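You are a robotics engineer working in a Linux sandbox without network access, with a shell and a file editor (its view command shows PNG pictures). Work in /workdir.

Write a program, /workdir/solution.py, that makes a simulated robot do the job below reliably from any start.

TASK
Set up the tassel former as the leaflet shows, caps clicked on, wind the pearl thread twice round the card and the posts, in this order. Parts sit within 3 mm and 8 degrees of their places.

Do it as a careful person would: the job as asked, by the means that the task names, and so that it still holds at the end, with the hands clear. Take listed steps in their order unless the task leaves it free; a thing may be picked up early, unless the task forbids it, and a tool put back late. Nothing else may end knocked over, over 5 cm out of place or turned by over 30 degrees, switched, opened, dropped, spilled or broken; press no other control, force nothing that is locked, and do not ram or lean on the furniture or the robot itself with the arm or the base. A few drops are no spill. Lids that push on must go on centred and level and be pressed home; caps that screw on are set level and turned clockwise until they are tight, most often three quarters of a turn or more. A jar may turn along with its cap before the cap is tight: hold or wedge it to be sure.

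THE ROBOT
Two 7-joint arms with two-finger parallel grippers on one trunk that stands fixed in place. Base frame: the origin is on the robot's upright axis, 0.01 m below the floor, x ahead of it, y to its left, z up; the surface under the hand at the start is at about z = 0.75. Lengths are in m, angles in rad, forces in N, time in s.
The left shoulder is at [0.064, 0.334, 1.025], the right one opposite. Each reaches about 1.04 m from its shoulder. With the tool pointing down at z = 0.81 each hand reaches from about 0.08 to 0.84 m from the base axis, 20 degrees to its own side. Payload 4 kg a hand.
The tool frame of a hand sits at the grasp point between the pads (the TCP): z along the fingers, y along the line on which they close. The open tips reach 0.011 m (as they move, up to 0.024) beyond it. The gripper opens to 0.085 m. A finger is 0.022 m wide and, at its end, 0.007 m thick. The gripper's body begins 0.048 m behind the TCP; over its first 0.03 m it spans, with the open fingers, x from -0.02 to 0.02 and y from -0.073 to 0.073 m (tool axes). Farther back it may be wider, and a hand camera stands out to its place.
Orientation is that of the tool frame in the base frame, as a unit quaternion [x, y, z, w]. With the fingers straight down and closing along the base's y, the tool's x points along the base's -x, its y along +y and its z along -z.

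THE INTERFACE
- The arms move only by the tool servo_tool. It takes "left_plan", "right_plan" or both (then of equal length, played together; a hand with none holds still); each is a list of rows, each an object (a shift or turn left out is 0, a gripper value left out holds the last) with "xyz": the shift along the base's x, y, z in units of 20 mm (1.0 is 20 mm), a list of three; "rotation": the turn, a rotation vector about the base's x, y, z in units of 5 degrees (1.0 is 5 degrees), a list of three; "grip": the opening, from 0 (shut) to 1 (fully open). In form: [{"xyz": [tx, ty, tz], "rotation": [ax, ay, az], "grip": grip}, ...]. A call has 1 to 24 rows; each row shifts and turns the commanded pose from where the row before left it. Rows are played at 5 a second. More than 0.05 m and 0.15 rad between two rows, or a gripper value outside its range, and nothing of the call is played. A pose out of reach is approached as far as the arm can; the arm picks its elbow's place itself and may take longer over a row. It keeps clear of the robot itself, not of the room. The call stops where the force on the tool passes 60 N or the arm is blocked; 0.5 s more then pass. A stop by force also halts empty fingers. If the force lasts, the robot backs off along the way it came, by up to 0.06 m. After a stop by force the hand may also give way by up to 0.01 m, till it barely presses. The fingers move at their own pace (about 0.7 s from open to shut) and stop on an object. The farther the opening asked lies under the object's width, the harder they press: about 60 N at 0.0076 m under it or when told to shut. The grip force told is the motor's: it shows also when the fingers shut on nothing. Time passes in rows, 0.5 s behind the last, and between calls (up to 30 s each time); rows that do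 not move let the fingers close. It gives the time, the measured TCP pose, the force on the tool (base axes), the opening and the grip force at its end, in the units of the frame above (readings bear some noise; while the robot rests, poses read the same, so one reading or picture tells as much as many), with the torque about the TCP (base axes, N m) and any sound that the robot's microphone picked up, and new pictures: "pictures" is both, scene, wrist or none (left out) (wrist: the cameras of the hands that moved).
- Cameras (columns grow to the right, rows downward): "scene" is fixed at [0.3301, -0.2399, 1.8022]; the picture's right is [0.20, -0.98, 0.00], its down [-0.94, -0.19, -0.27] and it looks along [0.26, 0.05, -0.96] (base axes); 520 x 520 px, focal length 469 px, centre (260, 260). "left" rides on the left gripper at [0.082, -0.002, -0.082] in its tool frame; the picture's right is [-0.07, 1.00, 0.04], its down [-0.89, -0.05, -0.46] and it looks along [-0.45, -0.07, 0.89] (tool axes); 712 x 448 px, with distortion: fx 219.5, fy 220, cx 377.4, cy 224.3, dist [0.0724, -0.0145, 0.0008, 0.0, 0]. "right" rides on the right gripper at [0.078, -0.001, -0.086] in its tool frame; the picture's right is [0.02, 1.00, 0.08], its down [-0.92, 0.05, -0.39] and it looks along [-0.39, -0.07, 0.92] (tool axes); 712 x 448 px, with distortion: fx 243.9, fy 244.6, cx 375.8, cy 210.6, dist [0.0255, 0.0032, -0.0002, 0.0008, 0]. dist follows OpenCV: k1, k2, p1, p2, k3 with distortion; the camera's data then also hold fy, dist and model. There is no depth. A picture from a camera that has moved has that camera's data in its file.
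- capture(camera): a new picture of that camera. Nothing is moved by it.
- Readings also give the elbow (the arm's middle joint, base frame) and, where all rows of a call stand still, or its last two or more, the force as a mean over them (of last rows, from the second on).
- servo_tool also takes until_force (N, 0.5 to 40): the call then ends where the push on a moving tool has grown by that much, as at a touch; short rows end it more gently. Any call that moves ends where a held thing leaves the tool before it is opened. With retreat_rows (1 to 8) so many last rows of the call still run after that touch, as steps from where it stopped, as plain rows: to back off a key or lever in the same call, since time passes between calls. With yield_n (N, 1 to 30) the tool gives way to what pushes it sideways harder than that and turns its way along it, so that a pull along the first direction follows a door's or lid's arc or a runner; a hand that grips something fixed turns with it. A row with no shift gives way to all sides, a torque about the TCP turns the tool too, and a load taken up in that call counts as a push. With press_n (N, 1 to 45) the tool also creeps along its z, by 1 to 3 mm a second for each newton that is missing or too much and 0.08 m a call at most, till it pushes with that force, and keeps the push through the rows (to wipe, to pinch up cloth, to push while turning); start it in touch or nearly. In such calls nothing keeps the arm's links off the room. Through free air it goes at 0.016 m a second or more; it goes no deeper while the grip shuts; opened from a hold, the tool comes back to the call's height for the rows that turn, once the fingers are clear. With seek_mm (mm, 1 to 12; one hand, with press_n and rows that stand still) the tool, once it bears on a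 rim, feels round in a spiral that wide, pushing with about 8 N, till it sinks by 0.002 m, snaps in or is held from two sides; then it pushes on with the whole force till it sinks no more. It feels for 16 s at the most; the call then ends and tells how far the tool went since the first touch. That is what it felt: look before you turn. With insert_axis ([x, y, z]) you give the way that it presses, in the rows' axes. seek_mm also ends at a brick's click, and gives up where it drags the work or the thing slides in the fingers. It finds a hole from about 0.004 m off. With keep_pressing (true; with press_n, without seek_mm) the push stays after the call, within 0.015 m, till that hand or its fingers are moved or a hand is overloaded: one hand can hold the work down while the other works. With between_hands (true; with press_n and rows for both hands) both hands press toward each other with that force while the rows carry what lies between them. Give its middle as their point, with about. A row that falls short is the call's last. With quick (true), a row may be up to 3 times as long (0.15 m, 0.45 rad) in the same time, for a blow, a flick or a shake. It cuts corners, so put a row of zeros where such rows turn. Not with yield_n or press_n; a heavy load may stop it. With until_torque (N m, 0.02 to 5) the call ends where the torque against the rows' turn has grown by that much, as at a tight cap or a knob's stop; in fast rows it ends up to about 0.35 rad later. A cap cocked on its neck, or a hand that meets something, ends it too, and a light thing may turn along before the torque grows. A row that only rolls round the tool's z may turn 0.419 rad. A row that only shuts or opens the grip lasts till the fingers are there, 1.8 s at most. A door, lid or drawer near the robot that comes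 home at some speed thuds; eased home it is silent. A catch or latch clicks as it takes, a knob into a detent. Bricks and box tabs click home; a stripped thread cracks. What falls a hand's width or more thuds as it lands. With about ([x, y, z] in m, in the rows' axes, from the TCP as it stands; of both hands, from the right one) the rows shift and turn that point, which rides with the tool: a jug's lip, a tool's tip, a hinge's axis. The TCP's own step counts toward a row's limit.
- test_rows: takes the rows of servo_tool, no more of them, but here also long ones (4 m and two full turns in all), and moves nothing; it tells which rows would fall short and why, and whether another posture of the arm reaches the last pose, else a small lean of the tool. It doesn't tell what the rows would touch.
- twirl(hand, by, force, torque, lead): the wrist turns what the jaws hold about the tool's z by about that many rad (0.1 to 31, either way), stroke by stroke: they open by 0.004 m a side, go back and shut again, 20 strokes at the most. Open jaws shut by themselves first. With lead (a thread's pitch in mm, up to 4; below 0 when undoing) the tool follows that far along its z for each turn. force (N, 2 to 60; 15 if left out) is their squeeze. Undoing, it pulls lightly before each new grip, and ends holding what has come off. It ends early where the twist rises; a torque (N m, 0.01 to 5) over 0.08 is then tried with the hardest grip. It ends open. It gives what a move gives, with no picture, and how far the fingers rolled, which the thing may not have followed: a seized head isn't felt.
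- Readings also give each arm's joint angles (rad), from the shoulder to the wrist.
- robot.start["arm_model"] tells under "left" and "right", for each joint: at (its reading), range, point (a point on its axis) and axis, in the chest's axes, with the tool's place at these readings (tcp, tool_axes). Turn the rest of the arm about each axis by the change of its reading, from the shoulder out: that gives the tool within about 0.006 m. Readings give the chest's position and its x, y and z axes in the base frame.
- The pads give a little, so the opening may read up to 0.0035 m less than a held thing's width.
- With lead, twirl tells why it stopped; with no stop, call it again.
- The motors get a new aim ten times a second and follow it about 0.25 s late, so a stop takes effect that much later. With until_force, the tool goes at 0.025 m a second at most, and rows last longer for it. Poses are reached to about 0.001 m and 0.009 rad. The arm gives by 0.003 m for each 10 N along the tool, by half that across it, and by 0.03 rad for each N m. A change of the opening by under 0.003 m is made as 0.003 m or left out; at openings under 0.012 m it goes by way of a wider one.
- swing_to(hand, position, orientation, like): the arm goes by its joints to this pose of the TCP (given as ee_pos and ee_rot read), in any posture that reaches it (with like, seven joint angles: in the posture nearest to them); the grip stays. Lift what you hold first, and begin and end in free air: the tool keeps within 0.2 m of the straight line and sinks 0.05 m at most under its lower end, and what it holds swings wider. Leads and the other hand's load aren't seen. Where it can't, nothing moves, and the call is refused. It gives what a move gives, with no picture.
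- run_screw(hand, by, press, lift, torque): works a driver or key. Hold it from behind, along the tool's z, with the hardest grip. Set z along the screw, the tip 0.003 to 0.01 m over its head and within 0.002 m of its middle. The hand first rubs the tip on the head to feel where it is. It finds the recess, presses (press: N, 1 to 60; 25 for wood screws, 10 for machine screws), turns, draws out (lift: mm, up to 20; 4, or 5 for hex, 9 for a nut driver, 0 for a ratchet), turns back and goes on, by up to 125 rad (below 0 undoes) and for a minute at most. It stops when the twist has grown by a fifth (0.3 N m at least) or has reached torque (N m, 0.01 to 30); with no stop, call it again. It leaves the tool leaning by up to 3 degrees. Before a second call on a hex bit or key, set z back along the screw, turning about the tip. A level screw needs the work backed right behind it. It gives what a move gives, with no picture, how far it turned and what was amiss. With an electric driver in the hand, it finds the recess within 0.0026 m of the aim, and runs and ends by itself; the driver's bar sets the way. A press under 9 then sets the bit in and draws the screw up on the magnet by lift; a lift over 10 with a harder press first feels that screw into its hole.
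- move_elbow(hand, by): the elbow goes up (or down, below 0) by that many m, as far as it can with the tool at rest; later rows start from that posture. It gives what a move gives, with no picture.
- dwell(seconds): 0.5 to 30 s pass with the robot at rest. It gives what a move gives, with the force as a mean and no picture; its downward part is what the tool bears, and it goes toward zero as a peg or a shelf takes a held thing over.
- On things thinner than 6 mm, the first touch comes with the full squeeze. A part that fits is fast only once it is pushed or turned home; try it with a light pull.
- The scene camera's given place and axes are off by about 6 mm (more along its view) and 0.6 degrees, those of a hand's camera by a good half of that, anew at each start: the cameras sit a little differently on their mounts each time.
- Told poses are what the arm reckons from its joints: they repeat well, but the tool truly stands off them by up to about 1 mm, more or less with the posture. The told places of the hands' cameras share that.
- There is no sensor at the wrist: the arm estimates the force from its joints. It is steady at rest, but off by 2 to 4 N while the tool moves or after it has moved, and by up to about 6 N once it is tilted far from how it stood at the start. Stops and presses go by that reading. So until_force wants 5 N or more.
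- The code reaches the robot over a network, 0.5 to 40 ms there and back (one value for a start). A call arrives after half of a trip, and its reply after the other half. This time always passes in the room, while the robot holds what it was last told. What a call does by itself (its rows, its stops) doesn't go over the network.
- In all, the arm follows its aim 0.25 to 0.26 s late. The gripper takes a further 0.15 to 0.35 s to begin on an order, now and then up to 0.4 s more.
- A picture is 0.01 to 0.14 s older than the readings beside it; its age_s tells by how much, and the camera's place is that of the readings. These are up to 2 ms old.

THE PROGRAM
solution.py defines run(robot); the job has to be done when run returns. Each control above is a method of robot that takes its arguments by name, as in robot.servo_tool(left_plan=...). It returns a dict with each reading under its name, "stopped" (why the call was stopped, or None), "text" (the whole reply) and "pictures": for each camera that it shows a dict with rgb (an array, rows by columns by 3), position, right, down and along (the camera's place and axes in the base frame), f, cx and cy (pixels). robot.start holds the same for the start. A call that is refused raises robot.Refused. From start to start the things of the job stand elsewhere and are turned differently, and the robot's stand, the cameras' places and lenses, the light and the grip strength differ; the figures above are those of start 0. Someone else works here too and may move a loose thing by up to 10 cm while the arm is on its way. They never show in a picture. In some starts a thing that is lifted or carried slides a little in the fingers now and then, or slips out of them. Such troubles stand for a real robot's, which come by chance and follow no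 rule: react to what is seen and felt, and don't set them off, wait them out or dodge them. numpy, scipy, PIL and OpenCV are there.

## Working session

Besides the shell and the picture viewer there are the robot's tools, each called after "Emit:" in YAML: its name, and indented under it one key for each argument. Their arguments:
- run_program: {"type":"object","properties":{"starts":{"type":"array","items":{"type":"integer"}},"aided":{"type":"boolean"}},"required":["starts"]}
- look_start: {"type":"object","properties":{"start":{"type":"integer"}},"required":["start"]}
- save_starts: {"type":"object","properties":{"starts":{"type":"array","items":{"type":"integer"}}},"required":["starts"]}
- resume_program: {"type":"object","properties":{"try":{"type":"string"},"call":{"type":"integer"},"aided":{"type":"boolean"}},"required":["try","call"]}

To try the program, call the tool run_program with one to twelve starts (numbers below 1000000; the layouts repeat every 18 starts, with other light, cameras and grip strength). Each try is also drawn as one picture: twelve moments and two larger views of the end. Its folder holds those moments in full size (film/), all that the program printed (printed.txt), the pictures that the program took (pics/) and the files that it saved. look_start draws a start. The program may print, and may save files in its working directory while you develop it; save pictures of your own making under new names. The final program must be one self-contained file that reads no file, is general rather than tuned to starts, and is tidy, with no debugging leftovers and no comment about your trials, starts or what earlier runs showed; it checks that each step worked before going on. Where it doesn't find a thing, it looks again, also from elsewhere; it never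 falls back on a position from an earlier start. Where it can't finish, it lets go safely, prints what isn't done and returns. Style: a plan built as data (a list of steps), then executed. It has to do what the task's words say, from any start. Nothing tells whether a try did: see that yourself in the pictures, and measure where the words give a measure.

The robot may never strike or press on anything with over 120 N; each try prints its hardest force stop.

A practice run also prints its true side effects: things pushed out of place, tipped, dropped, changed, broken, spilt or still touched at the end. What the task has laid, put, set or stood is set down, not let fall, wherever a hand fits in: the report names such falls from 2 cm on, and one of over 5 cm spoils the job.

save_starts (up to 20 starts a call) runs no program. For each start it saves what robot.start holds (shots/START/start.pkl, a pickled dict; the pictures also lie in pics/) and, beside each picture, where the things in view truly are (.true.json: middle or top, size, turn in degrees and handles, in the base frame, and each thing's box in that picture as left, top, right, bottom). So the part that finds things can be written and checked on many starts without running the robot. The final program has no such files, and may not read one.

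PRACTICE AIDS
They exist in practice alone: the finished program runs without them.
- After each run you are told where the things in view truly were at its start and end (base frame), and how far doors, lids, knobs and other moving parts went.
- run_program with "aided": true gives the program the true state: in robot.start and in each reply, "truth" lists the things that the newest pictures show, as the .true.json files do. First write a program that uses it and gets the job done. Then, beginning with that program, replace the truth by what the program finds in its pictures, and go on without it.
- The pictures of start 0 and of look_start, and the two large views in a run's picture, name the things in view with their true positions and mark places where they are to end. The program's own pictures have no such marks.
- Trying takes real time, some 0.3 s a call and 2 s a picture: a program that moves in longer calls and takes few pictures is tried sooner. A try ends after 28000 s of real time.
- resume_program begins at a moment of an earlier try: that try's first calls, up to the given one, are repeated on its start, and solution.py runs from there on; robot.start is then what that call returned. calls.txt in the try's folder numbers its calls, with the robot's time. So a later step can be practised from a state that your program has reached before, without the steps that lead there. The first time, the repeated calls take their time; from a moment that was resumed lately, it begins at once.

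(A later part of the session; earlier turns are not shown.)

```bash
cd /workdir; wc -l src/*; cat src/a_geo.py src/b_view.py
```

```text
  273 src/a_geo.py
  274 src/b_view.py
  263 src/c_bench.py
  207 src/d_arm.py
  172 src/e_plan.py
  550 src/f_job.py
 1739 total
"""Set up the tassel former and wind the pearl thread twice round it.

The right hand builds, the left hand watches from the side and fetches what lies
out of the right hand's reach. Things are found by fitting models of them to the
hand cameras' pictures. Poses are 4x4 matrices; models are given in millimetres.
"""
import contextlib
import copy
import itertools
from typing import Callable, NamedTuple

import cv2
import numpy as np
from scipy import ndimage, signal
from scipy.spatial.transform import Rotation

X, Y, Z = np.eye(3)
MM = 0.001
WORK_HEIGHT = 0.75
DEG = np.pi / 180
CORNERS = np.array(list(itertools.product((-1.0, 1.0), repeat=3)))
inv, norm = np.linalg.inv, np.linalg.norm


# ---------------------------------------------------------------- geometry

def frame(place=(0, 0, 0), axes=np.eye(3)):
    pose = np.eye(4)
    pose[:3, :3], pose[:3, 3] = axes, place
    return pose


def turn(axis, degrees):
    return frame(axes=Rotation.from_rotvec(axis * degrees * DEG).as_matrix())


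def carry(pose, points):
    """Points of a body under one pose, or under each of a stack of poses."""
    moved = np.asarray(points) @ np.swapaxes(pose[..., :3, :3], -1, -2)
    return moved + (pose[:3, 3] if pose.ndim == 2 else pose[:, None, :3, 3])


def nudged(pose, steps, axes=np.eye(3)):
    """The pose after a shift and a turn about its own origin, both along the given axes."""
    steps = np.asarray(steps, float)
    out = np.broadcast_to(pose, steps.shape[:-1] + (4, 4)).copy()
    out[..., :3, :3] = Rotation.from_rotvec(steps[..., 3:] @ axes.T).as_matrix() @ pose[..., :3, :3]
    out[..., :3, 3] += steps[..., :3] @ axes.T
    return out


def lattice(*ranges):
    return np.stack(np.meshgrid(*ranges, indexing="ij"), -1).reshape(-1, len(ranges)).astype(float)


def span(reach, step):
    count = int(round(reach / step))
    return np.arange(-count, count + 1) * step


def first(items):
    return items[0]


def unit(vectors):
    return vectors / np.maximum(norm(vectors, axis=-1, keepdims=True), 1e-12)


def wrap(degrees, period=360):
    return (degrees + period / 2) % period - period / 2


def bearing(vector):
    return np.arctan2(vector[..., 1], vector[..., 0]) / DEG


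def angle(a, b):
    return np.arccos(np.clip(unit(a) @ unit(b), -1, 1)) / DEG


def entry(origin, rays, half):
    """How far along each ray a box about the origin of coordinates begins (inf: missed)."""
    slope = 1 / np.where(np.abs(rays) < 1e-9, 1e-9, rays)
    middle, spread = -origin * slope, half * np.abs(slope)
    near, far = (middle - spread).max(-1), (middle + spread).min(-1)
    return np.where((near < far) & (far > 0), near, np.inf)


def in_sight(eye, points, boxes):
    """The share of the points that none of the boxes hides from the eye."""
    return np.all([entry((eye - pose[:3, 3]) @ pose[:3, :3], (points - eye) @ pose[:3, :3], half) > 1
                   for pose, half in boxes], 0).mean()


def clearance(poses, carried, boxes):
    """For each pose of a body made of the carried boxes, its gap to the nearest of the other boxes."""
    moved = np.concatenate([poses @ local for local, _ in carried])
    halves = np.repeat([half for _, half in carried], len(poses), 0)
    least = np.full(len(moved), 0.1)
    for pose, half in boxes:
        local = inv(pose) @ moved
        near = norm(np.maximum(np.abs(local[:, :3, 3]) - half, 0), axis=1) - norm(halves, axis=1) < least
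        own = np.swapaxes(local[near, :3, :3], 1, 2)
        crossed = np.cross(own[:, :, None], np.eye(3)).reshape(-1, 9, 3)
        axes = unit(np.concatenate([own, own * 0 + np.eye(3), crossed + 1e-9], 1))
        gaps = (np.abs(axes @ local[near, :3, 3:]) - np.abs(axes) @ half[:, None]
                - np.abs(axes @ local[near, :3, :3]) @ halves[near, :, None])
        least[near] = np.minimum(least[near], gaps.max((1, 2)))
    return least.reshape(len(carried), -1).min(0)


# ---------------------------------------------------------------- models

class Shape:
    """A body as solid boxes, short edge pieces and sample points on its surface."""

    def __init__(self, scale, colour=None):
        self.k, self.colour = scale * MM, colour
        self.boxes, self.hollows = [], []
        self.ends, self.faces = np.zeros((0, 2, 3)), np.zeros((0, 2, 3))
        self.smooth = np.zeros(0, bool)
        self.skin, self.area = np.zeros((0, 3)), np.zeros((0, 3))

    def edge(self, a, b, face, other, step, smooth=False):
        """An edge between two faces; a smooth one shows only on the silhouette."""
        count = max(1, int(round(norm(b - a) / step)))
        knots = np.linspace(a, b, count + 1) * self.k
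        self.ends = np.r_[self.ends, np.stack([knots[:-1], knots[1:]], 1)]
        self.faces = np.r_[self.faces, [[face, other]] * count]
        self.smooth = np.r_[self.smooth, [smooth] * count]

    def ring(self, middle, half, face, side, step):
        """A level rectangle of edges; its side faces look out (1) or in (-1), or it is flat (0)."""
        for out, along in ((X, Y), (-X, Y), (Y, X), (-Y, X)):
            mid, reach = middle + out * [*half, 0], along * [*half, 0]
            self.edge(mid - reach, mid + reach, face, out * side if side else face, step)

    def solid(self, middle, half, patch=None):
        middle, half = np.array(middle, float), np.array(half, float)
        self.boxes.append((frame(middle * self.k), half * self.k))
        for axis, sign in itertools.product(range(3), (-1, 1)) if patch else ():
            counts = np.maximum(1, np.round(2 * half / patch)).astype(int)
            ranges = [((np.arange(n) + 0.5) / n * 2 - 1) * h for n, h in zip(counts, half)]
            ranges[axis] = [sign * half[axis]]
            points = lattice(*ranges) + middle
            area = np.eye(3)[axis] * sign * 4 * half.prod() / half[axis] / len(points)
            self.skin = np.r_[self.skin, points * self.k]
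            self.area = np.r_[self.area, [area] * len(points)]

    def block(self, middle, half, step, patch=None):
        self.solid(middle, half, patch)
        middle, half = np.array(middle, float), np.array(half, float)
        for up in (Z, -Z):
            self.ring(middle + up * half, half[:2], up, 1, step)
        for a, b in itertools.product((X, -X), (Y, -Y)):
            self.edge(middle + (a + b - Z) * half, middle + (a + b + Z) * half, a, b, step)

    def turned(self, profile, sectors):
        """A body of revolution from (radius, height) pairs, bottom to top."""
        around = np.arange(sectors) * 2 * np.pi / sectors
        mesh = np.array([[[r * np.cos(t), r * np.sin(t), z] for t in around] for r, z in profile])
        beside = np.roll(mesh, -1, 1)
        area = np.cross(beside[:-1] - mesh[1:], beside[1:] - mesh[:-1]) / 2
        face = unit(area)
        for i, j in np.ndindex(face.shape[:2]):
            if i:
                self.edge(mesh[i, j], beside[i, j], face[i - 1, j], face[i, j], np.inf, True)
            if profile[i][1] != profile[i + 1][1]:
                self.edge(mesh[i, j], mesh[i + 1, j], face[i, j - 1], face[i, j], np.inf, True)
        middles = (mesh[1:] + mesh[:-1] + beside[1:] + beside[:-1]) / 4
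        self.skin = np.r_[self.skin, middles.reshape(-1, 3) * self.k]
        self.area = np.r_[self.area, area.reshape(-1, 3)]

    def hollow(self, middle, face, around):
        """A hole or groove, which looks darker than the points around it."""
        self.hollows.append((np.array([middle, *(middle + np.array(around))]) * self.k, face))

    def placed(self, pose):
        return [(pose @ local, half) for local, half in self.boxes]


SOCKET_Y = 29.8
POST_HOLDERS = ((70, -134.7), (70, -199.4))
CARD_HOLDER = (-3, -168)


def make_shapes(scale):
    """The things of the job. Each has z up and its long level axis along y when in its place."""
    colours = dict(board=None, felt=None, stand="green", post="wood", pin="wood", collar="wood", card="wood",
                   cap="red", bead="teal")
    shapes = {name: Shape(scale, colour) for name, colour in colours.items()}
    board, felt, stand, post, pin, collar, card, cap, bead = shapes.values()
    board.block((0, 0, -5.7), (119.5, 239.6, 4.7), 25)
    for shape in (board, felt):
        shape.ring(0.4 * Z, (112.5, 232.4), Z, 0, 25)
    for x, y in POST_HOLDERS:
        board.solid((x, y, 9), (12.5, 14.5, 9))
    board.solid((*CARD_HOLDER, 9), (6.5, 29.5, 9))
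    stand.solid((0, 0, 7.5), (49.3, 68.9, 7), 20)
    stand.ring(14.4 * Z, (49.9, 69.8), Z, 1, 14)
    stand.ring(0.7 * Z, (49.3, 68.9), -Z, 1, 14)
    for y in (SOCKET_Y, -SOCKET_Y):
        stand.solid((0, y, 25.4), (12.4, 14.4, 10.4))
        stand.ring(y * Y + 35.8 * Z, (13, 15.2), Z, 1, 14)
        stand.ring(y * Y + 15.1 * Z, (12.4, 14.4), -Z, 1, 14)
    stand.smooth[:] = True
    post.block((0, 0, 0), (7, 9, 56), 14, 9)
    pin.solid((0, 0, 0), (7, 9, 56))
    for shape in (post, pin):
        shape.turned([(3, 56), (3, 60), (3, 63), (2, 65), (0, 66)], 6)
        shape.solid((0, 0, 60.5), (2, 2, 4.5))
    for face, z in itertools.product((Y, -Y), (-25, 10, 48)):
        post.hollow(9 * face + z * Z, face, [4.3 * X, -4.3 * X])
    for up in (Z, -Z):
        collar.ring(6 * up, (16.6, 18.6), up, 1, 12)
        collar.ring(4.5 * up, (7.6, 9.6), up, -1, 12)
    for a, b in itertools.product((X, -X), (Y, -Y)):
        collar.edge(16.6 * a + 18.6 * b - 6 * Z, 16.6 * a + 18.6 * b + 6 * Z, a, b, 12)
    for sign in (-1, 1):
        collar.solid((0, sign * 14.1, 0), (16.6, 4.5, 6), 9)
        collar.solid((sign * 12.1, 0, 0), (4.5, 9.6, 6), 9)
    card.block((0, 0, 0), (1, 24, 40), 12, 12)
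    cap.turned([(0, -9), (11.4, -9), (12.1, -4), (11.7, 1), (9.4, 7.5), (0, 9.2)], 16)
    cap.hollow(-9 * Z, -Z, [[7 * np.cos(t), 7 * np.sin(t), 0] for t in range(6)])
    cap.solid((0, 0, 0), (10.5, 10.5, 9))
    bead.turned([(0, -7.5), (5, -7.5), (8.6, -3), (8.6, 3), (5, 7.5), (0, 7.5)], 12)
    bead.solid((0, 0, 0), (7.5, 7.5, 7.5))
    return shapes


def tip_reach(gap):
    """How far the fingertips stand beyond the TCP at this opening."""
    return np.sqrt(0.0575 ** 2 - (gap / 2 - 0.0055) ** 2) - 0.0332


def leaflet_shape():
    """The leaflet with its dark panel, from the middle of its lower edge; x runs up the sheet."""
    leaflet = Shape(1, "green")
    leaflet.solid((163, 0, -8), (163, 210, 8))
    leaflet.solid((64.5, -130.5, 0), (48.5, 70.5, 0.1), 14)
    leaflet.ring(np.array([64.5, -130.5, 0]), (48.5, 70.5), Z, 0, 20)
    return leaflet


def pad_shape():
    """The clean edges of a finger pad, from the middle of its inner face's tip."""
    pad = Shape(1)
    for a, b, step in (((-7, 0.2, 0.9), (7, 0.2, 0.9), 4), ((-11, 0.2, -5), (-11, 0.2, -25), 4),
                       ((10, 1.2, -1.2), (10, 5.7, -1.2), 1.5)):
        pad.edge(np.array(a), np.array(b), X, -X, step)
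    return pad


def gripper_boxes(gap, camera):
    """The gripper at this opening, with its camera and wrist, as boxes in the tool frame."""
    tip, boxes = tip_reach(gap), []
    for side in (-1, 1):
        def link(a, b, width, thickness):
            a, b = np.array([0, side * a[0], a[1]]), np.array([0, side * b[0], b[1]])
            along = unit(b - a)
            axes = np.c_[X, np.cross(along, X), along]
            boxes.append((frame((a + b) / 2, axes), np.array([width, thickness, norm(b - a) / 2])))
        y = gap / 2
        link((y + 0.00375, tip), (y + 0.00375, tip - 0.0375), 0.011, 0.00375)
        link((y + 0.006, tip - 0.008), (y + 0.011, tip - 0.04), 0.008, 0.005)
        link((y + 0.003, tip - 0.042), (y + 0.032, tip - 0.052), 0.0135, 0.009)
        link((y + 0.007, tip - 0.042), (0.0127, -0.078), 0.0195, 0.007)
        link((y + 0.0255, tip - 0.051), (0.055 + 0.3 * y, -0.085), 0.0135, 0.007)
    boxes.append((frame([0, 0, -0.063]), np.array([0.02, 0.02, 0.015])))
    boxes.append((frame([0, 0, -0.112]), np.array([0.038, 0.045, 0.039])))
    boxes.append((frame([0, 0, -0.24]), np.array([0.047, 0.047, 0.09])))
    boxes.append((frame(camera - [0, 0, 0.015]), np.array([0.025, 0.035, 0.025])))
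    return boxes


# ---------------------------------------------------------------- pictures

# From log RGB to brightness, red over green and green over blue.
TONE = np.array([[1 / 3, 1, 0], [1 / 3, -1, 1], [1 / 3, 0, -1]], np.float32)
CONTRAST = np.array([1, 2, 2], np.float32)
BLACK = 6.0


def sample(image, pixels, method=cv2.INTER_LINEAR):
    """The image's values at an array of (column, row) positions."""
    flat = pixels.reshape(-1, 2).astype(np.float32)
    grid = np.resize(flat, (len(flat) // 512 + 1, 512, 2))
    values = cv2.remap(image, grid, None, method, borderMode=cv2.BORDER_REPLICATE)
    return values.reshape((-1,) + image.shape[2:])[:len(flat)].reshape(pixels.shape[:-1] + image.shape[2:])


def standing_out(tint):
    """How clearly each pixel is more tinted than the light around it accounts for."""
    around = cv2.medianBlur(np.uint8(np.clip(tint, 0, 0.11) * 2000), 101) / 2000
    return (tint - 1.3 * around - 0.055) / (0.045 + 0.4 * around)


class Camera:
    """A camera's lens, and what has been learned of its mounting error and its colours."""

    WIDEST = 1.7

    def __init__(self, picture):
        self.focal = np.array([picture["f"], picture.get("fy", picture["f"])], float)
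        self.centre = np.array([picture["cx"], picture["cy"]], float)
        self.dist = np.array(picture.get("dist", np.zeros(5)), float)
        self.size = np.array(picture["rgb"].shape[1::-1])
        self.mount = np.eye(4)
        tone = (np.log(picture["rgb"] + BLACK) @ TONE).reshape(-1, 3)
        low, high = np.percentile(tone[:, 0], [55, 80])
        self.white = np.median(tone[(tone[:, 0] >= low) & (tone[:, 0] <= high)], 0)
        self.felt = (0.4, -0.15)
        seen = (lattice(range(self.size[1]), range(self.size[0]))[:, ::-1] - self.centre) / self.focal
        ideal = seen.copy()
        for _ in range(12):
            ideal = np.clip(ideal + 0.7 * (seen - self.bend(ideal)), -2.5, 2.5)
        self.rays = np.c_[ideal, np.ones(len(ideal))].reshape(self.size[1], self.size[0], 3).astype(np.float32)

    def bend(self, ideal):
        k1, k2, p1, p2, k3 = self.dist
        x, y = ideal[..., 0], ideal[..., 1]
        r = np.minimum(x * x + y * y, self.WIDEST ** 2)
        grow = 1 + r * (k1 + r * (k2 + r * k3)) + 2 * (p1 * y + p2 * x)
        return np.stack([x * grow + p2 * r, y * grow + p1 * r], -1)

    def project(self, points):
        """Pixels of points in the camera's frame, and whether they lie in the picture."""
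        ideal = np.clip(points[..., :2] / np.maximum(points[..., 2:], 0.005), -4, 4)
        pixels = self.bend(ideal) * self.focal + self.centre
        inside = ((pixels > 3) & (pixels < self.size - 4)).all(-1)
        return pixels, inside & (points[..., 2] > 0.02) & (norm(ideal, axis=-1) < self.WIDEST)


class View:
    """One picture, with the robot's parts that may show in it."""

    def __init__(self, camera, picture, robot_boxes=(), tool=None, gap=None):
        self.camera, self.robot_boxes, self.tool, self.gap = camera, list(robot_boxes), tool, gap
        axes = np.array([picture["right"], picture["down"], picture["along"]], float).T
        self.told = frame(picture["position"], Rotation.from_matrix(axes).as_matrix())
        self.rgb = cv2.GaussianBlur(picture["rgb"].astype(np.float32), (0, 0), 0.6) + BLACK
        self.tone = np.log(self.rgb) @ TONE
        self.depth, self.match = self.cover([]), np.zeros(self.rgb.shape[:2], np.float32)

    @property
    def pose(self):
        return self.told @ self.camera.mount

    def cover(self, boxes, margin=0.0004):
        """The depth of the nearest of these boxes at every second pixel (inf where there is none)."""
        rays = self.camera.rays[::2, ::2]
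        depth = np.full(rays.shape[:2], np.inf, np.float32)
        for pose, half in boxes:
            local = inv(self.pose) @ pose
            corners = carry(local, CORNERS * (half + margin))
            origin = -local[:3, 3] @ local[:3, :3]
            if corners[:, 2].max() < 0.02 or (np.abs(origin) < half + margin).all():
                continue
            pixels = self.camera.project(corners)[0] / 2
            slack = 3 + 0.1 * np.ptp(pixels) if corners[:, 2].min() > 0.02 else 1000
            (u0, v0), (u1, v1) = np.maximum([pixels.min(0) - slack, pixels.max(0) + slack], 0).astype(int)
            window = depth[v0:v1, u0:u1]
            window[:] = np.minimum(window, entry(origin, rays[v0:v1, u0:u1] @ local[:3, :3], half + margin))
        return depth

    def likeness(self, colour):
        """How much each pixel looks like the colour, from -1 to 1."""
        bright, red, warm = np.moveaxis(self.tone - self.camera.white, -1, 0)
        felt_red, felt_warm = self.camera.felt
        tests = {
            "felt": lambda: [(-bright - 0.55) / 0.15, (np.abs(red) - 0.08) / 0.05],
            "wood": lambda: [standing_out(warm - red * felt_warm / felt_red), (red + 0.3 * warm - 0.13) / 0.06,
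                             (felt_red + 0.4 - red) / 0.1],
            "red": lambda: [(red - felt_red - 0.33) / 0.15],
            "green": lambda: [(-red - 0.12) / 0.08],
            "teal": lambda: [(-red - warm - 0.45) / 0.12, (-red - 0.2) / 0.1],
        }[colour]()
        return np.clip(np.min(tests, 0), -1, 1).astype(np.float32)

    def expect(self, colour, blockers=(), lookalikes=()):
        """Get ready to look for a thing of this colour among other things that are known."""
        self.depth = self.cover(self.robot_boxes + list(blockers))
        if colour:
            self.match = self.likeness(colour)
            taken = np.isfinite(self.cover(lookalikes, 0.0015)).repeat(2, 0).repeat(2, 1)
            self.match[taken[:self.match.shape[0], :self.match.shape[1]] & (self.match > 0)] = 0

    def sight(self, points):
        """Pixels of points in the camera's frame, and whether they can be seen."""
        pixels, inside = self.camera.project(points)
        return pixels, inside & (points[..., 2] < sample(self.depth, pixels / 2, cv2.INTER_NEAREST) + 0.003)

    def read(self, image, points):
        """An image's values at points in the room, and whether the points can be seen."""
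        pixels, seen = self.sight(carry(inv(self.pose), points))
        return sample(image, pixels), seen

    def ground(self, pixels, height):
        """Where the pixels' rays meet a level plane."""
        rays = sample(self.camera.rays, np.asarray(pixels)) @ self.pose[:3, :3].T
        return self.pose[:3, 3] + rays * (height - self.pose[2, 3]) / np.minimum(rays[..., 2:], -1e-3)


def unhidden(shape, eyes, points):
    """Which of a shape's points its own boxes leave in sight, for each place of the eye."""
    free = np.ones((len(eyes), len(points)), bool)
    for local, half in shape.boxes if len(shape.boxes) > 1 else ():
        free &= entry((eyes - local[:3, 3])[:, None], points - eyes[:, None], half - 0.0002) > 1
    return free


def outline(view, shape, poses):
    """The shape's edge pieces in the picture, for a stack of poses in the camera's frame.

    Gives their ends in pixels, their normals, and their lengths as seen (0 where hidden).
    """
    eyes, middles = inv(poses)[:, :3, 3], shape.ends.mean(1)
    facing = (np.einsum("nsk,sfk->nsf", eyes[:, None] - middles, shape.faces) > 0).sum(-1)
    points = carry(poses, shape.ends.reshape(-1, 3)).reshape(len(poses), -1, 2, 3)
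    pixels, seen = view.sight(points)
    seen = seen.all(-1) & np.where(shape.smooth, facing == 1, facing > 0) & unhidden(shape, eyes, middles)
    along = pixels[:, :, 1] - pixels[:, :, 0]
    length = norm(along, axis=-1) * seen * np.where(facing == 1, 1, 0.5)
    return pixels, unit(along)[..., ::-1] * [1, -1], length


def find_edges(view, shape, pose, reach):
    """Match the shape's edge pieces to the colour edges within some pixels of them."""
    pixels, normals, length = (part[0] for part in outline(view, shape, pose[None]))
    use = length > 0.8
    pixels, normals, length = pixels[use], normals[use], length[use]
    offsets = span(reach + 1.5, 0.5)
    along = pixels[:, :1] + np.linspace(0.12, 0.88, 7)[:, None] * (pixels[:, 1:] - pixels[:, :1])
    profile = sample(view.rgb, along[:, None] + offsets[:, None, None] * normals[:, None, None]).mean(2)
    change, level = profile[:, 2:] - profile[:, :-2], profile[:, 1:-1]
    slope = norm(change / level.mean(1, keepdims=True) @ TONE * CONTRAST, axis=-1)
    strength = norm(change / level @ TONE * CONTRAST, axis=-1)[:, 1:-1]
    before, at, after = slope[:, :-2], slope[:, 1:-1], slope[:, 2:]
    peak = (at > before) & (at >= after)
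    where = offsets[2:-2] + 0.25 * (after - before) / np.maximum(2 * at - before - after, 1e-6) * peak
    merit = peak * strength / (strength + 0.25) * np.exp(-0.5 * (where / (0.8 * reach)) ** 2)
    best = np.arange(len(merit)), merit.argmax(1)
    weight = peak[best] * strength[best] ** 2 / (strength[best] ** 2 + 0.1 ** 2) * np.minimum(length / 8, 1)
    points = shape.ends.mean(1)[use]
    target = (view.camera.project(carry(pose, points))[0] * normals).sum(1) + where[best]
    return points, normals, target, weight


def settle(layout, spread, reaches=(4, 3, 2, 1.5)):
    """Adjust unknowns until the models' edges lie on those in the pictures.

    layout(unknowns) lists (view, shape, pose in the camera's frame); spread is how far
    each unknown may be expected to lie from 0.
    """
    spread = np.array(spread, float)
    x = np.zeros(len(spread))
    for reach in reaches:
        matches = [find_edges(*sighting, reach) for sighting in layout(x * spread)]
        trust = np.concatenate([match[3] for match in matches])

        def misses(trial):
            return np.concatenate([
                (view.camera.project(carry(pose, points))[0] * normals).sum(1) - target
                for (view, _, pose), (points, normals, target, _) in zip(layout(trial * spread), matches)])

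        miss = misses(x)
        slopes = np.stack([(misses(x + 0.01 * e) - miss) / 0.01 for e in np.eye(len(x))], 1)
        step = np.zeros(len(x))
        for _ in range(6):
            weight = trust / (1 + ((miss + slopes @ step) / (0.35 * reach)) ** 2) / 0.5 ** 2
            step = -np.linalg.solve(slopes.T * weight @ slopes + np.eye(len(x)), slopes.T * weight @ miss + x)
        x += step
    return x * spread


def support(views, shape, poses):
    """How well the pictures bear out each pose of the shape: about 1 when fully, 0 or less when not."""
    total, weights = np.zeros(len(poses)), np.full(len(poses), 0.2)
    for view in views:
        local = inv(view.pose) @ poses
        if not view.camera.project(carry(local, shape.skin[::9]))[1].any():
            continue
        eyes = inv(local)[:, :3, 3]
        area = np.maximum(np.einsum("nsk,sk->ns", unit(eyes[:, None] - shape.skin), shape.area), 0)
        area *= unhidden(shape, eyes, shape.skin + 0.0005 * unit(shape.area))
        pixels, seen = view.sight(carry(local, shape.skin))
        share = area * seen / area.sum(1, keepdims=True)
        shown = share.sum(1)
        evidence = 0.35 * (share * sample(view.match, pixels)).sum(1)
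        pixels, normals, length = outline(view, shape, local)
        use = length > 0
        along = pixels[use][:, :1] + np.array([[0.2], [0.5], [0.8]]) * np.diff(pixels[use], axis=1)
        across = normals[use][:, None]
        step = norm((sample(view.tone, along + across) - sample(view.tone, along - across)).mean(1) * CONTRAST, axis=1)
        border = (sample(view.match, along + 2 * across) - sample(view.match, along - 2 * across)).mean(1)
        merit = np.zeros(length.shape)
        merit[use] = step / (step + 0.3) + 0.3 * np.abs(border) - 0.35
        evidence += shown * (merit * length).sum(1) / (length.sum(1) + 1)
        for points, face in shape.hollows:
            pixels, seen = view.sight(carry(local, points))
            bright = sample(view.tone, pixels)[..., 0]
            facing = np.clip(unit(eyes - points[0]) @ face / 0.2 - 1, 0, 1) * seen.all(1)
            darkness = np.clip(bright[:, 1:].min(1) - bright[:, 0] - 0.1, -0.15, 0.3)
            evidence += facing * darkness / np.sqrt(len(shape.hollows))
        sharpness = min(1.0, view.camera.focal[0] * MM / norm(eyes, axis=1).mean() / 1.5)
        worth = sharpness * np.sqrt(np.minimum(4 * area.sum(1) / norm(shape.area, axis=1).sum(), 1))
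        total += worth * evidence
        weights += worth * np.sqrt(shown)
    return total / weights


def climb(views, shape, poses, spread, axes=np.eye(3), unlikely=0):
    """Search round the best of the poses, ever more narrowly, for what the pictures bear out best."""
    chance = np.random.default_rng(0)
    steps, unlikely = np.zeros((len(poses), 6)), np.zeros(len(poses)) + unlikely
    for width, keep in ((1, 10), (0.7, 8), (0.4, 5), (0.2, 3), (0, 1)):
        merit = support(views, shape, nudged(poses, steps, axes)) - 0.003 * ((steps / spread) ** 2).sum(1)
        best = np.argsort(unlikely - merit)[:keep]
        parents = np.resize(best, 150)
        poses, steps, unlikely = poses[parents], steps[parents], unlikely[parents]
        steps[len(best):] += chance.normal(size=(150 - len(best), 6)) * spread * width
    return nudged(poses[0], steps[0], axes)


def refine(views, shape, pose, spread, axes=np.eye(3), reaches=(3, 2, 1.5)):
    def layout(steps):
        return [(view, shape, inv(view.pose) @ nudged(pose, steps, axes)) for view in views]
    return nudged(pose, settle(layout, spread, reaches), axes)


def find_rectangle(view, middle, reach, half, yaws, scales, cell):
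    """The level rectangle near middle that best covers the colour looked for: (merit, pose, scale)."""
    ticks, best = span(reach + max(half), cell), (-np.inf, None, None)
    plane = lattice(ticks, ticks, [0])
    for yaw in yaws:
        base = frame(middle) @ turn(Z, yaw)
        match, seen = view.read(view.match, carry(base, plane))
        plan = (match * seen).reshape(len(ticks), -1)
        for scale in scales:
            size = 2 * np.round(np.array(half) * scale / cell - 0.5).astype(int) + 1
            inner = ndimage.uniform_filter(plan, size) * size.prod()
            band = ndimage.uniform_filter(plan, size + 8) * (size + 8).prod() - inner
            merit = (inner / size.prod() - band / ((size + 8).prod() - size.prod())).ravel() / 2
            merit[np.abs(plane).max(1) > reach] = -1
            if merit.max() > best[0]:
                best = merit.max(), base @ frame(plane[merit.argmax()]), scale
    return best
```

```bash
cd /workdir; cat src/c_bench.py
```

```text
# ---------------------------------------------------------------- what is on the table

def spread(x, y, z, about_x, about_y, about_z):
    return np.array([x * MM, y * MM, z * MM, about_x * DEG, about_y * DEG, about_z * DEG])


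# The ways in which each kind of part can lie, each with the turn after which it looks the same.
POSTURES = {
    "post": [(np.eye(4), 180), (turn(Y, 90), 360), (turn(X, 90), 360)],
    "collar": [(np.eye(4), 180), (turn(Y, 90), 180), (turn(X, 90), 180)],
    "card": [(np.eye(4), 180), (turn(Y, 90), 180)],
    "cap": [(np.eye(4), 1), (turn(Y, 90), 360), (turn(Y, 125), 360), (turn(Y, 155), 360), (turn(Y, 180), 1)],
    "bead": [(turn(Y, 90), 180)],
}
FOUND, SURE = 0.35, 0.6
# How far right of the board's middle the things that are not of this job begin, in mm.
OTHER_THINGS = 430


class Part:
    def __init__(self, kind, shape, pose, merit=0):
        self.kind, self.shape, self.pose, self.merit = kind, shape, pose, merit
        self.seat, self.misses = None, 0

    @property
    def place(self):
        return self.pose[:3, 3]

    @property
    def upright(self):
        return self.pose[2, 2] > 0.9

    @property
    def boxes(self):
        return self.shape.placed(self.pose)


class Bench:
    """The board, the stand and the parts, as far as they have been seen."""

    def __init__(self, board, stand, scale):
        self.board, self.stand, self.parts, self.leaflet = board, stand, [], []
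        self.resize(scale)

    def resize(self, scale):
        self.scale, self.k, self.shapes = scale, scale * MM, make_shapes(scale)

    @classmethod
    def discover(cls, view):
        """A first idea of the board and the stand from one picture, or None."""
        view.expect("felt")
        middle = view.ground(view.camera.centre, WORK_HEIGHT)
        merit, board, scale = find_rectangle(view, middle, 0.35, (0.116, 0.236), span(30, 1.5),
                                             np.arange(0.87, 1.1, 0.02), 0.004)
        if merit < 0.65:
            return None
        view.expect("green")
        merit, stand, _ = find_rectangle(view, board[:3, 3] + 0.012 * Z, 0.12, (0.05, 0.07), span(88, 2),
                                         [scale], 0.002)
        return cls(board, frame(-0.012 * Z) @ stand, scale) if merit > 0.55 else None

    def calibrate(self, views, finger_views, known):
        """Learn the camera's mounting error and colours; unless they are known, also board and stand."""
        camera, pad = views[0].camera, pad_shape()
        doubt = np.r_[spread(4, 4, 4, 0.4, 0.4, 0.4),
                      np.array([0.01, 0.01, 0.015, 0.03, 0.01, 0.01, 0.03, 0.04]) * (1e-3 if known else 1)]

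        def state(x):
            return (nudged(camera.mount, x[:6]), nudged(self.board, [*x[6:9], 0, 0, x[9]]),
                    nudged(self.stand, [*x[10:12], x[8], 0, 0, x[12]]))

        def layout(x):
            mount, board, stand = state(x)
            size = np.diag([1 + x[13]] * 3 + [1])
            things = [(view, self.shapes[name], pose @ size) for view in views
                      for name, pose in ((edges, board), ("stand", stand))]
            things += [(view, pad, view.tool @ np.diag([1, side, 1, 1]) @ frame([0, view.gap / 2, tip_reach(view.gap)]))
                       for view in with_fingers for side in (-1, 1)]
            return [(view, shape, inv(view.told @ mount) @ pose) for view, shape, pose in things]

        for edges, with_fingers, reaches in (("felt", [], (20, 14, 10, 7)), ("board", [], (5, 4, 3, 2)),
                                             ("board", finger_views, (8, 5, 3, 2, 1.5))):
            for view in views:
                view.expect(None)
            x = settle(layout, doubt, reaches)
            camera.mount, self.board, self.stand = state(x)
            self.resize(self.scale * (1 + x[13]))

        def tone_at(points):
            tones = [view.read(view.tone, carry(self.board, points * self.k)) for view in views]
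            return np.median(np.concatenate([tone[seen] for tone, seen in tones]), 0)

        camera.white = tone_at(np.r_[lattice([-150, -180], span(250, 25), [-10]),
                                     lattice(span(100, 25), [-290, -265, 265], [-10])])
        camera.felt = (tone_at(lattice(span(100, 20), [-100, 110, 140, 170, 200], [0])) - camera.white)[1:]

    @property
    def table(self):
        return self.board[2, 3] - 10 * self.k

    def on_board(self, middle, half):
        return self.board @ frame(np.array(middle) * self.k), np.array(half) * self.k

    def holders(self):
        return self.shapes["board"].placed(self.board)[1:]

    def find_leaflet(self, views):
        shape = leaflet_shape()
        for view in views:
            view.expect(shape.colour)
        poses = np.array([self.board @ frame([x, y, -10 * self.k]) @ turn(Z, yaw) @ turn(Y, -55)
                          for x, y, yaw in lattice(np.arange(0.11, 0.26, 0.007), span(0.12, 0.01), span(8, 4))])
        doubt = spread(5, 5, 0.5, 0.2, 0.2, 2)
        pose = climb(views, shape, poses, doubt)
        self.leaflet = shape.placed(refine(views, shape, pose, doubt))[:1]
        return support(views, shape, pose[None])[0]

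    def solids(self, but=None):
        """Everything that stands on the table or on the board, as boxes."""
        parts = [box for part in self.parts if part is not but for box in part.boxes]
        return parts + self.holders() + self.shapes["stand"].placed(self.stand) + self.leaflet

    def obstacles(self, but=None):
        """The solids, and the part of the table right of the work, where other things lie."""
        return self.solids(but) + [self.on_board((0, -OTHER_THINGS - 270, 70), (400, 270, 90))]

    def ground(self, wider=0):
        """The table and the board as boxes, the board wider by some mm."""
        return [self.on_board((0, 0, -30), (900, 1200, 20)), self.on_board((0, 0, -5), (120 + wider, 240 + wider, 5))]

    def put_stand(self, pose):
        """Take the stand, with what is mounted on it, to be at this pose."""
        for part in self.parts:
            if part.seat is not None:
                part.pose = pose @ inv(self.stand) @ part.pose
        self.stand = pose

    def free_spots(self, part):
        """Level places with room around them, on the board and in front of it."""
        spots = carry(self.board, np.r_[lattice([-175, -215], span(200, 40), [-10]),
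                                        lattice(span(60, 30), [140, 170], [0])] * self.k)
        spots = spots[spots[:, 1] < 0.08]
        if part.kind == "bead":
            middle = self.stand[:3, 3]
            spots = spots[np.argsort(-unit(spots - middle) @ (part.place - middle))[:8]]
        room = clearance(np.array([frame(spot) for spot in spots]), [(np.eye(4), 0.02 * Z)], self.obstacles(part))
        return spots[room >= min(0.07, room.max())]

    def floor(self, points, wider=0):
        """The height of the table, the board, a holder or the stand under each point."""
        height = np.full(points.shape[:-1], self.table)
        for pose, half in self.ground(wider)[1:] + self.holders() + self.shapes["stand"].placed(self.stand):
            over = (np.abs((points - pose[:3, 3]) @ pose[:3, :2]) < half[:2]).all(-1)
            height[over] = pose[2, 3] + half[2]
        return height

    def rested(self, shape, poses):
        """The poses lowered onto what is under them, and tipped where the shape would tip."""
        spots = carry(poses, shape.skin)
        arms = spots - poses[:, None, :3, 3]
        slopes = np.r_[[[0, 0]], [[s * np.cos(t), s * np.sin(t)] for s in (0.1, 0.2, 0.3, 0.42)
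                                  for t in np.arange(12) * np.pi / 6]]
        needed = (self.floor(spots) - arms[..., 2])[..., None] - arms[..., :2] @ slopes.T
        heights = needed.max(1)
        best = (heights + 0.002 * norm(slopes, axis=1)).argmin(1)
        out = poses.copy()
        tips = Rotation.from_rotvec(np.c_[slopes[best, 1], -slopes[best, 0], 0 * best]).as_matrix()
        out[:, :3, :3], out[:, 2, 3] = tips @ poses[:, :3, :3], heights[np.arange(len(best)), best]
        return out

    def prepare(self, views, kind, but=None):
        """Make the pictures ready for a search for this kind of part."""
        colour = self.shapes[kind].colour
        alike = [box for part in self.parts if part is not but and part.shape.colour == colour for box in part.boxes]
        if colour == "wood":
            alike += self.holders() + self.shapes["stand"].placed(self.stand)[1:]
            alike += [self.on_board((side * 116, 0, -5), (3.7, 240, 5)) for side in (-1, 1)]
            alike += [self.on_board((0, side * 236, -5), (120, 3.7, 5)) for side in (-1, 1)]
        for view in views:
            view.expect(colour, self.solids(but), alike)

    def spots(self, views, shape, posture, middle, reach):
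        """Places near middle where the pictures agree on the colour at the height of such a part."""
        cell = 0.003
        ticks = span(reach, cell)
        plane = lattice(ticks, ticks, [0]) + middle * [1, 1, 0]
        plane[:, 2] = np.minimum(self.floor(plane), self.board[2, 3] + 15 * self.k)
        size = np.ptp(carry(posture, shape.skin), axis=0)
        layers = []
        for level in (0.45, 0.8) if size[2] > 0.06 else (0.75,):
            readings = [view.read(view.match, plane + level * size[2] * Z) for view in views]
            count = sum(seen for _, seen in readings)
            layers.append((sum(match * seen for match, seen in readings) - 0.2) / (count + 0.5))
        plan = np.clip(np.min(layers, 0) + 0.3, 0, 1).reshape(len(ticks), -1) ** 2
        wide = ndimage.grey_opening(ndimage.grey_closing(plan, 4), int((min(size[:2]) + 0.03) / cell))
        plan = np.maximum(plan - ndimage.grey_dilation(wide, 7), 0)
        blobs = ndimage.gaussian_filter(plan, max(size[:2].mean() / 3, 0.006) / cell)
        peaks = np.flatnonzero((blobs == ndimage.maximum_filter(blobs, 9)) & (blobs > 0.008))
        return plane[peaks[np.argsort(-blobs.ravel()[peaks])]]

    def guesses(self, shape, place, posture, reach, step):
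        """Poses in which the shape could rest near this place, and how far off each may be."""
        lie, period = posture
        size, ticks = np.ptp(carry(lie, shape.skin), axis=0), span(reach, step)
        poses = np.array([frame(place + shift) @ turn(Z, yaw) @ lie for shift in lattice(ticks, ticks, [0])
                          for yaw in np.arange(0, period, 30 if size[:2].max() < 0.03 else 12)])
        if size[2] > 0.06:
            poses[:, 2, 3] = min(self.floor(place[None])[0], self.board[2, 3]) - shape.skin[:, 2].min()
            return poses, spread(2, 2, 0.7, 1.5, 1.5, 8)
        uneven = np.ptp(self.floor(carry(poses, shape.skin))) > 0
        tipping = (0.2 if uneven else 0.06) / size.max()
        return self.rested(shape, poses), spread(2, 2, 1, tipping, tipping, 6)

    def fit(self, views, shape, place, postures):
        """How well the pictures bear out the shape near this place, and its best pose."""
        results = []
        for posture in postures:
            poses, doubt = self.guesses(shape, place, posture, 0.007, 0.0035)
            pose = refine(views, shape, climb(views, shape, poses, doubt), doubt / 2)
            if posture[1] > 1:
                turned = nudged(pose, np.arange(0, posture[1], 15)[:, None] * spread(0, 0, 0, 0, 0, 1))
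                pose = refine(views, shape, climb(views, shape, turned, doubt / 3), doubt / 2)
            if shape is self.shapes["post"] and pose[2, 2] < 0.9:
                either_way = np.array([pose, pose @ turn(X, 180)])
                pose = either_way[support(views, self.shapes["pin"], either_way).argmax()]
            results.append((support(views, shape, pose[None])[0], pose))
        self.last = [round(r[0], 2) for r in results]  #DEV
        return max(results, key=lambda result: result[0] + 0.1 * (result[1][2, 2] > 0.9))

    def search(self, views, kind, middle, reach, postures):
        """The part of this kind near middle that is not known yet and shows best, or None."""
        self.prepare(views, kind)
        shape, rough = self.shapes[kind], []

        def is_new(place):
            return (carry(inv(self.board), place)[1] > -OTHER_THINGS * self.k
                    and all(norm(place - part.place) > 0.012 for part in self.parts if part.kind == kind))

        for posture in postures:
            for spot in list(filter(is_new, self.spots(views, shape, posture[0], middle, reach)))[:14]:
                poses = self.guesses(shape, spot, posture, 0.012 if kind == "collar" else 0.004, 0.004)[0]
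                merit = support(views, shape, poses)
                rough.append((merit.max(), poses[merit.argmax(), :3, 3], posture))
        rough = sorted((guess for guess in rough if is_new(guess[1])), key=first, reverse=True)
        results = [self.fit(views, shape, place, [posture]) for merit, place, posture in rough[:3]
                   if merit > rough[0][0] - 0.2]
        merit, pose = max((result for result in results if is_new(result[1][:3, 3])), key=first, default=(0, None))
        self.last = [round(r[0], 2) for r in results] + [round(r[0], 2) for r in rough]  #DEV
        return Part(kind, shape, pose, merit) if merit > FOUND else None

    def strands(self, views):
        """How many strands of the thread are seen to pass in front of both posts, above the collars."""
        heights, counts = np.arange(41, 112, 0.5), {-1: [], 1: []}
        for view, side, y in itertools.product(views, counts, (21, 24, 27, 30, 33)):
            line = carry(self.stand, lattice([-15], side * y + span(1.5, 0.75), heights) * self.k)
            blue = view.read(view.rgb, line)[0][:, 2].reshape(-1, len(heights)).mean(0)
            ridges = ndimage.white_tophat(np.log(blue), 40)
            peaks = signal.find_peaks(ridges, height=max(0.3, 0.45 * ridges.max()), prominence=0.08)[0]
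            counts[side].append(len(peaks))
        self.last = counts  #DEV
        return min(sorted(seen)[-2] for seen in counts.values())
```

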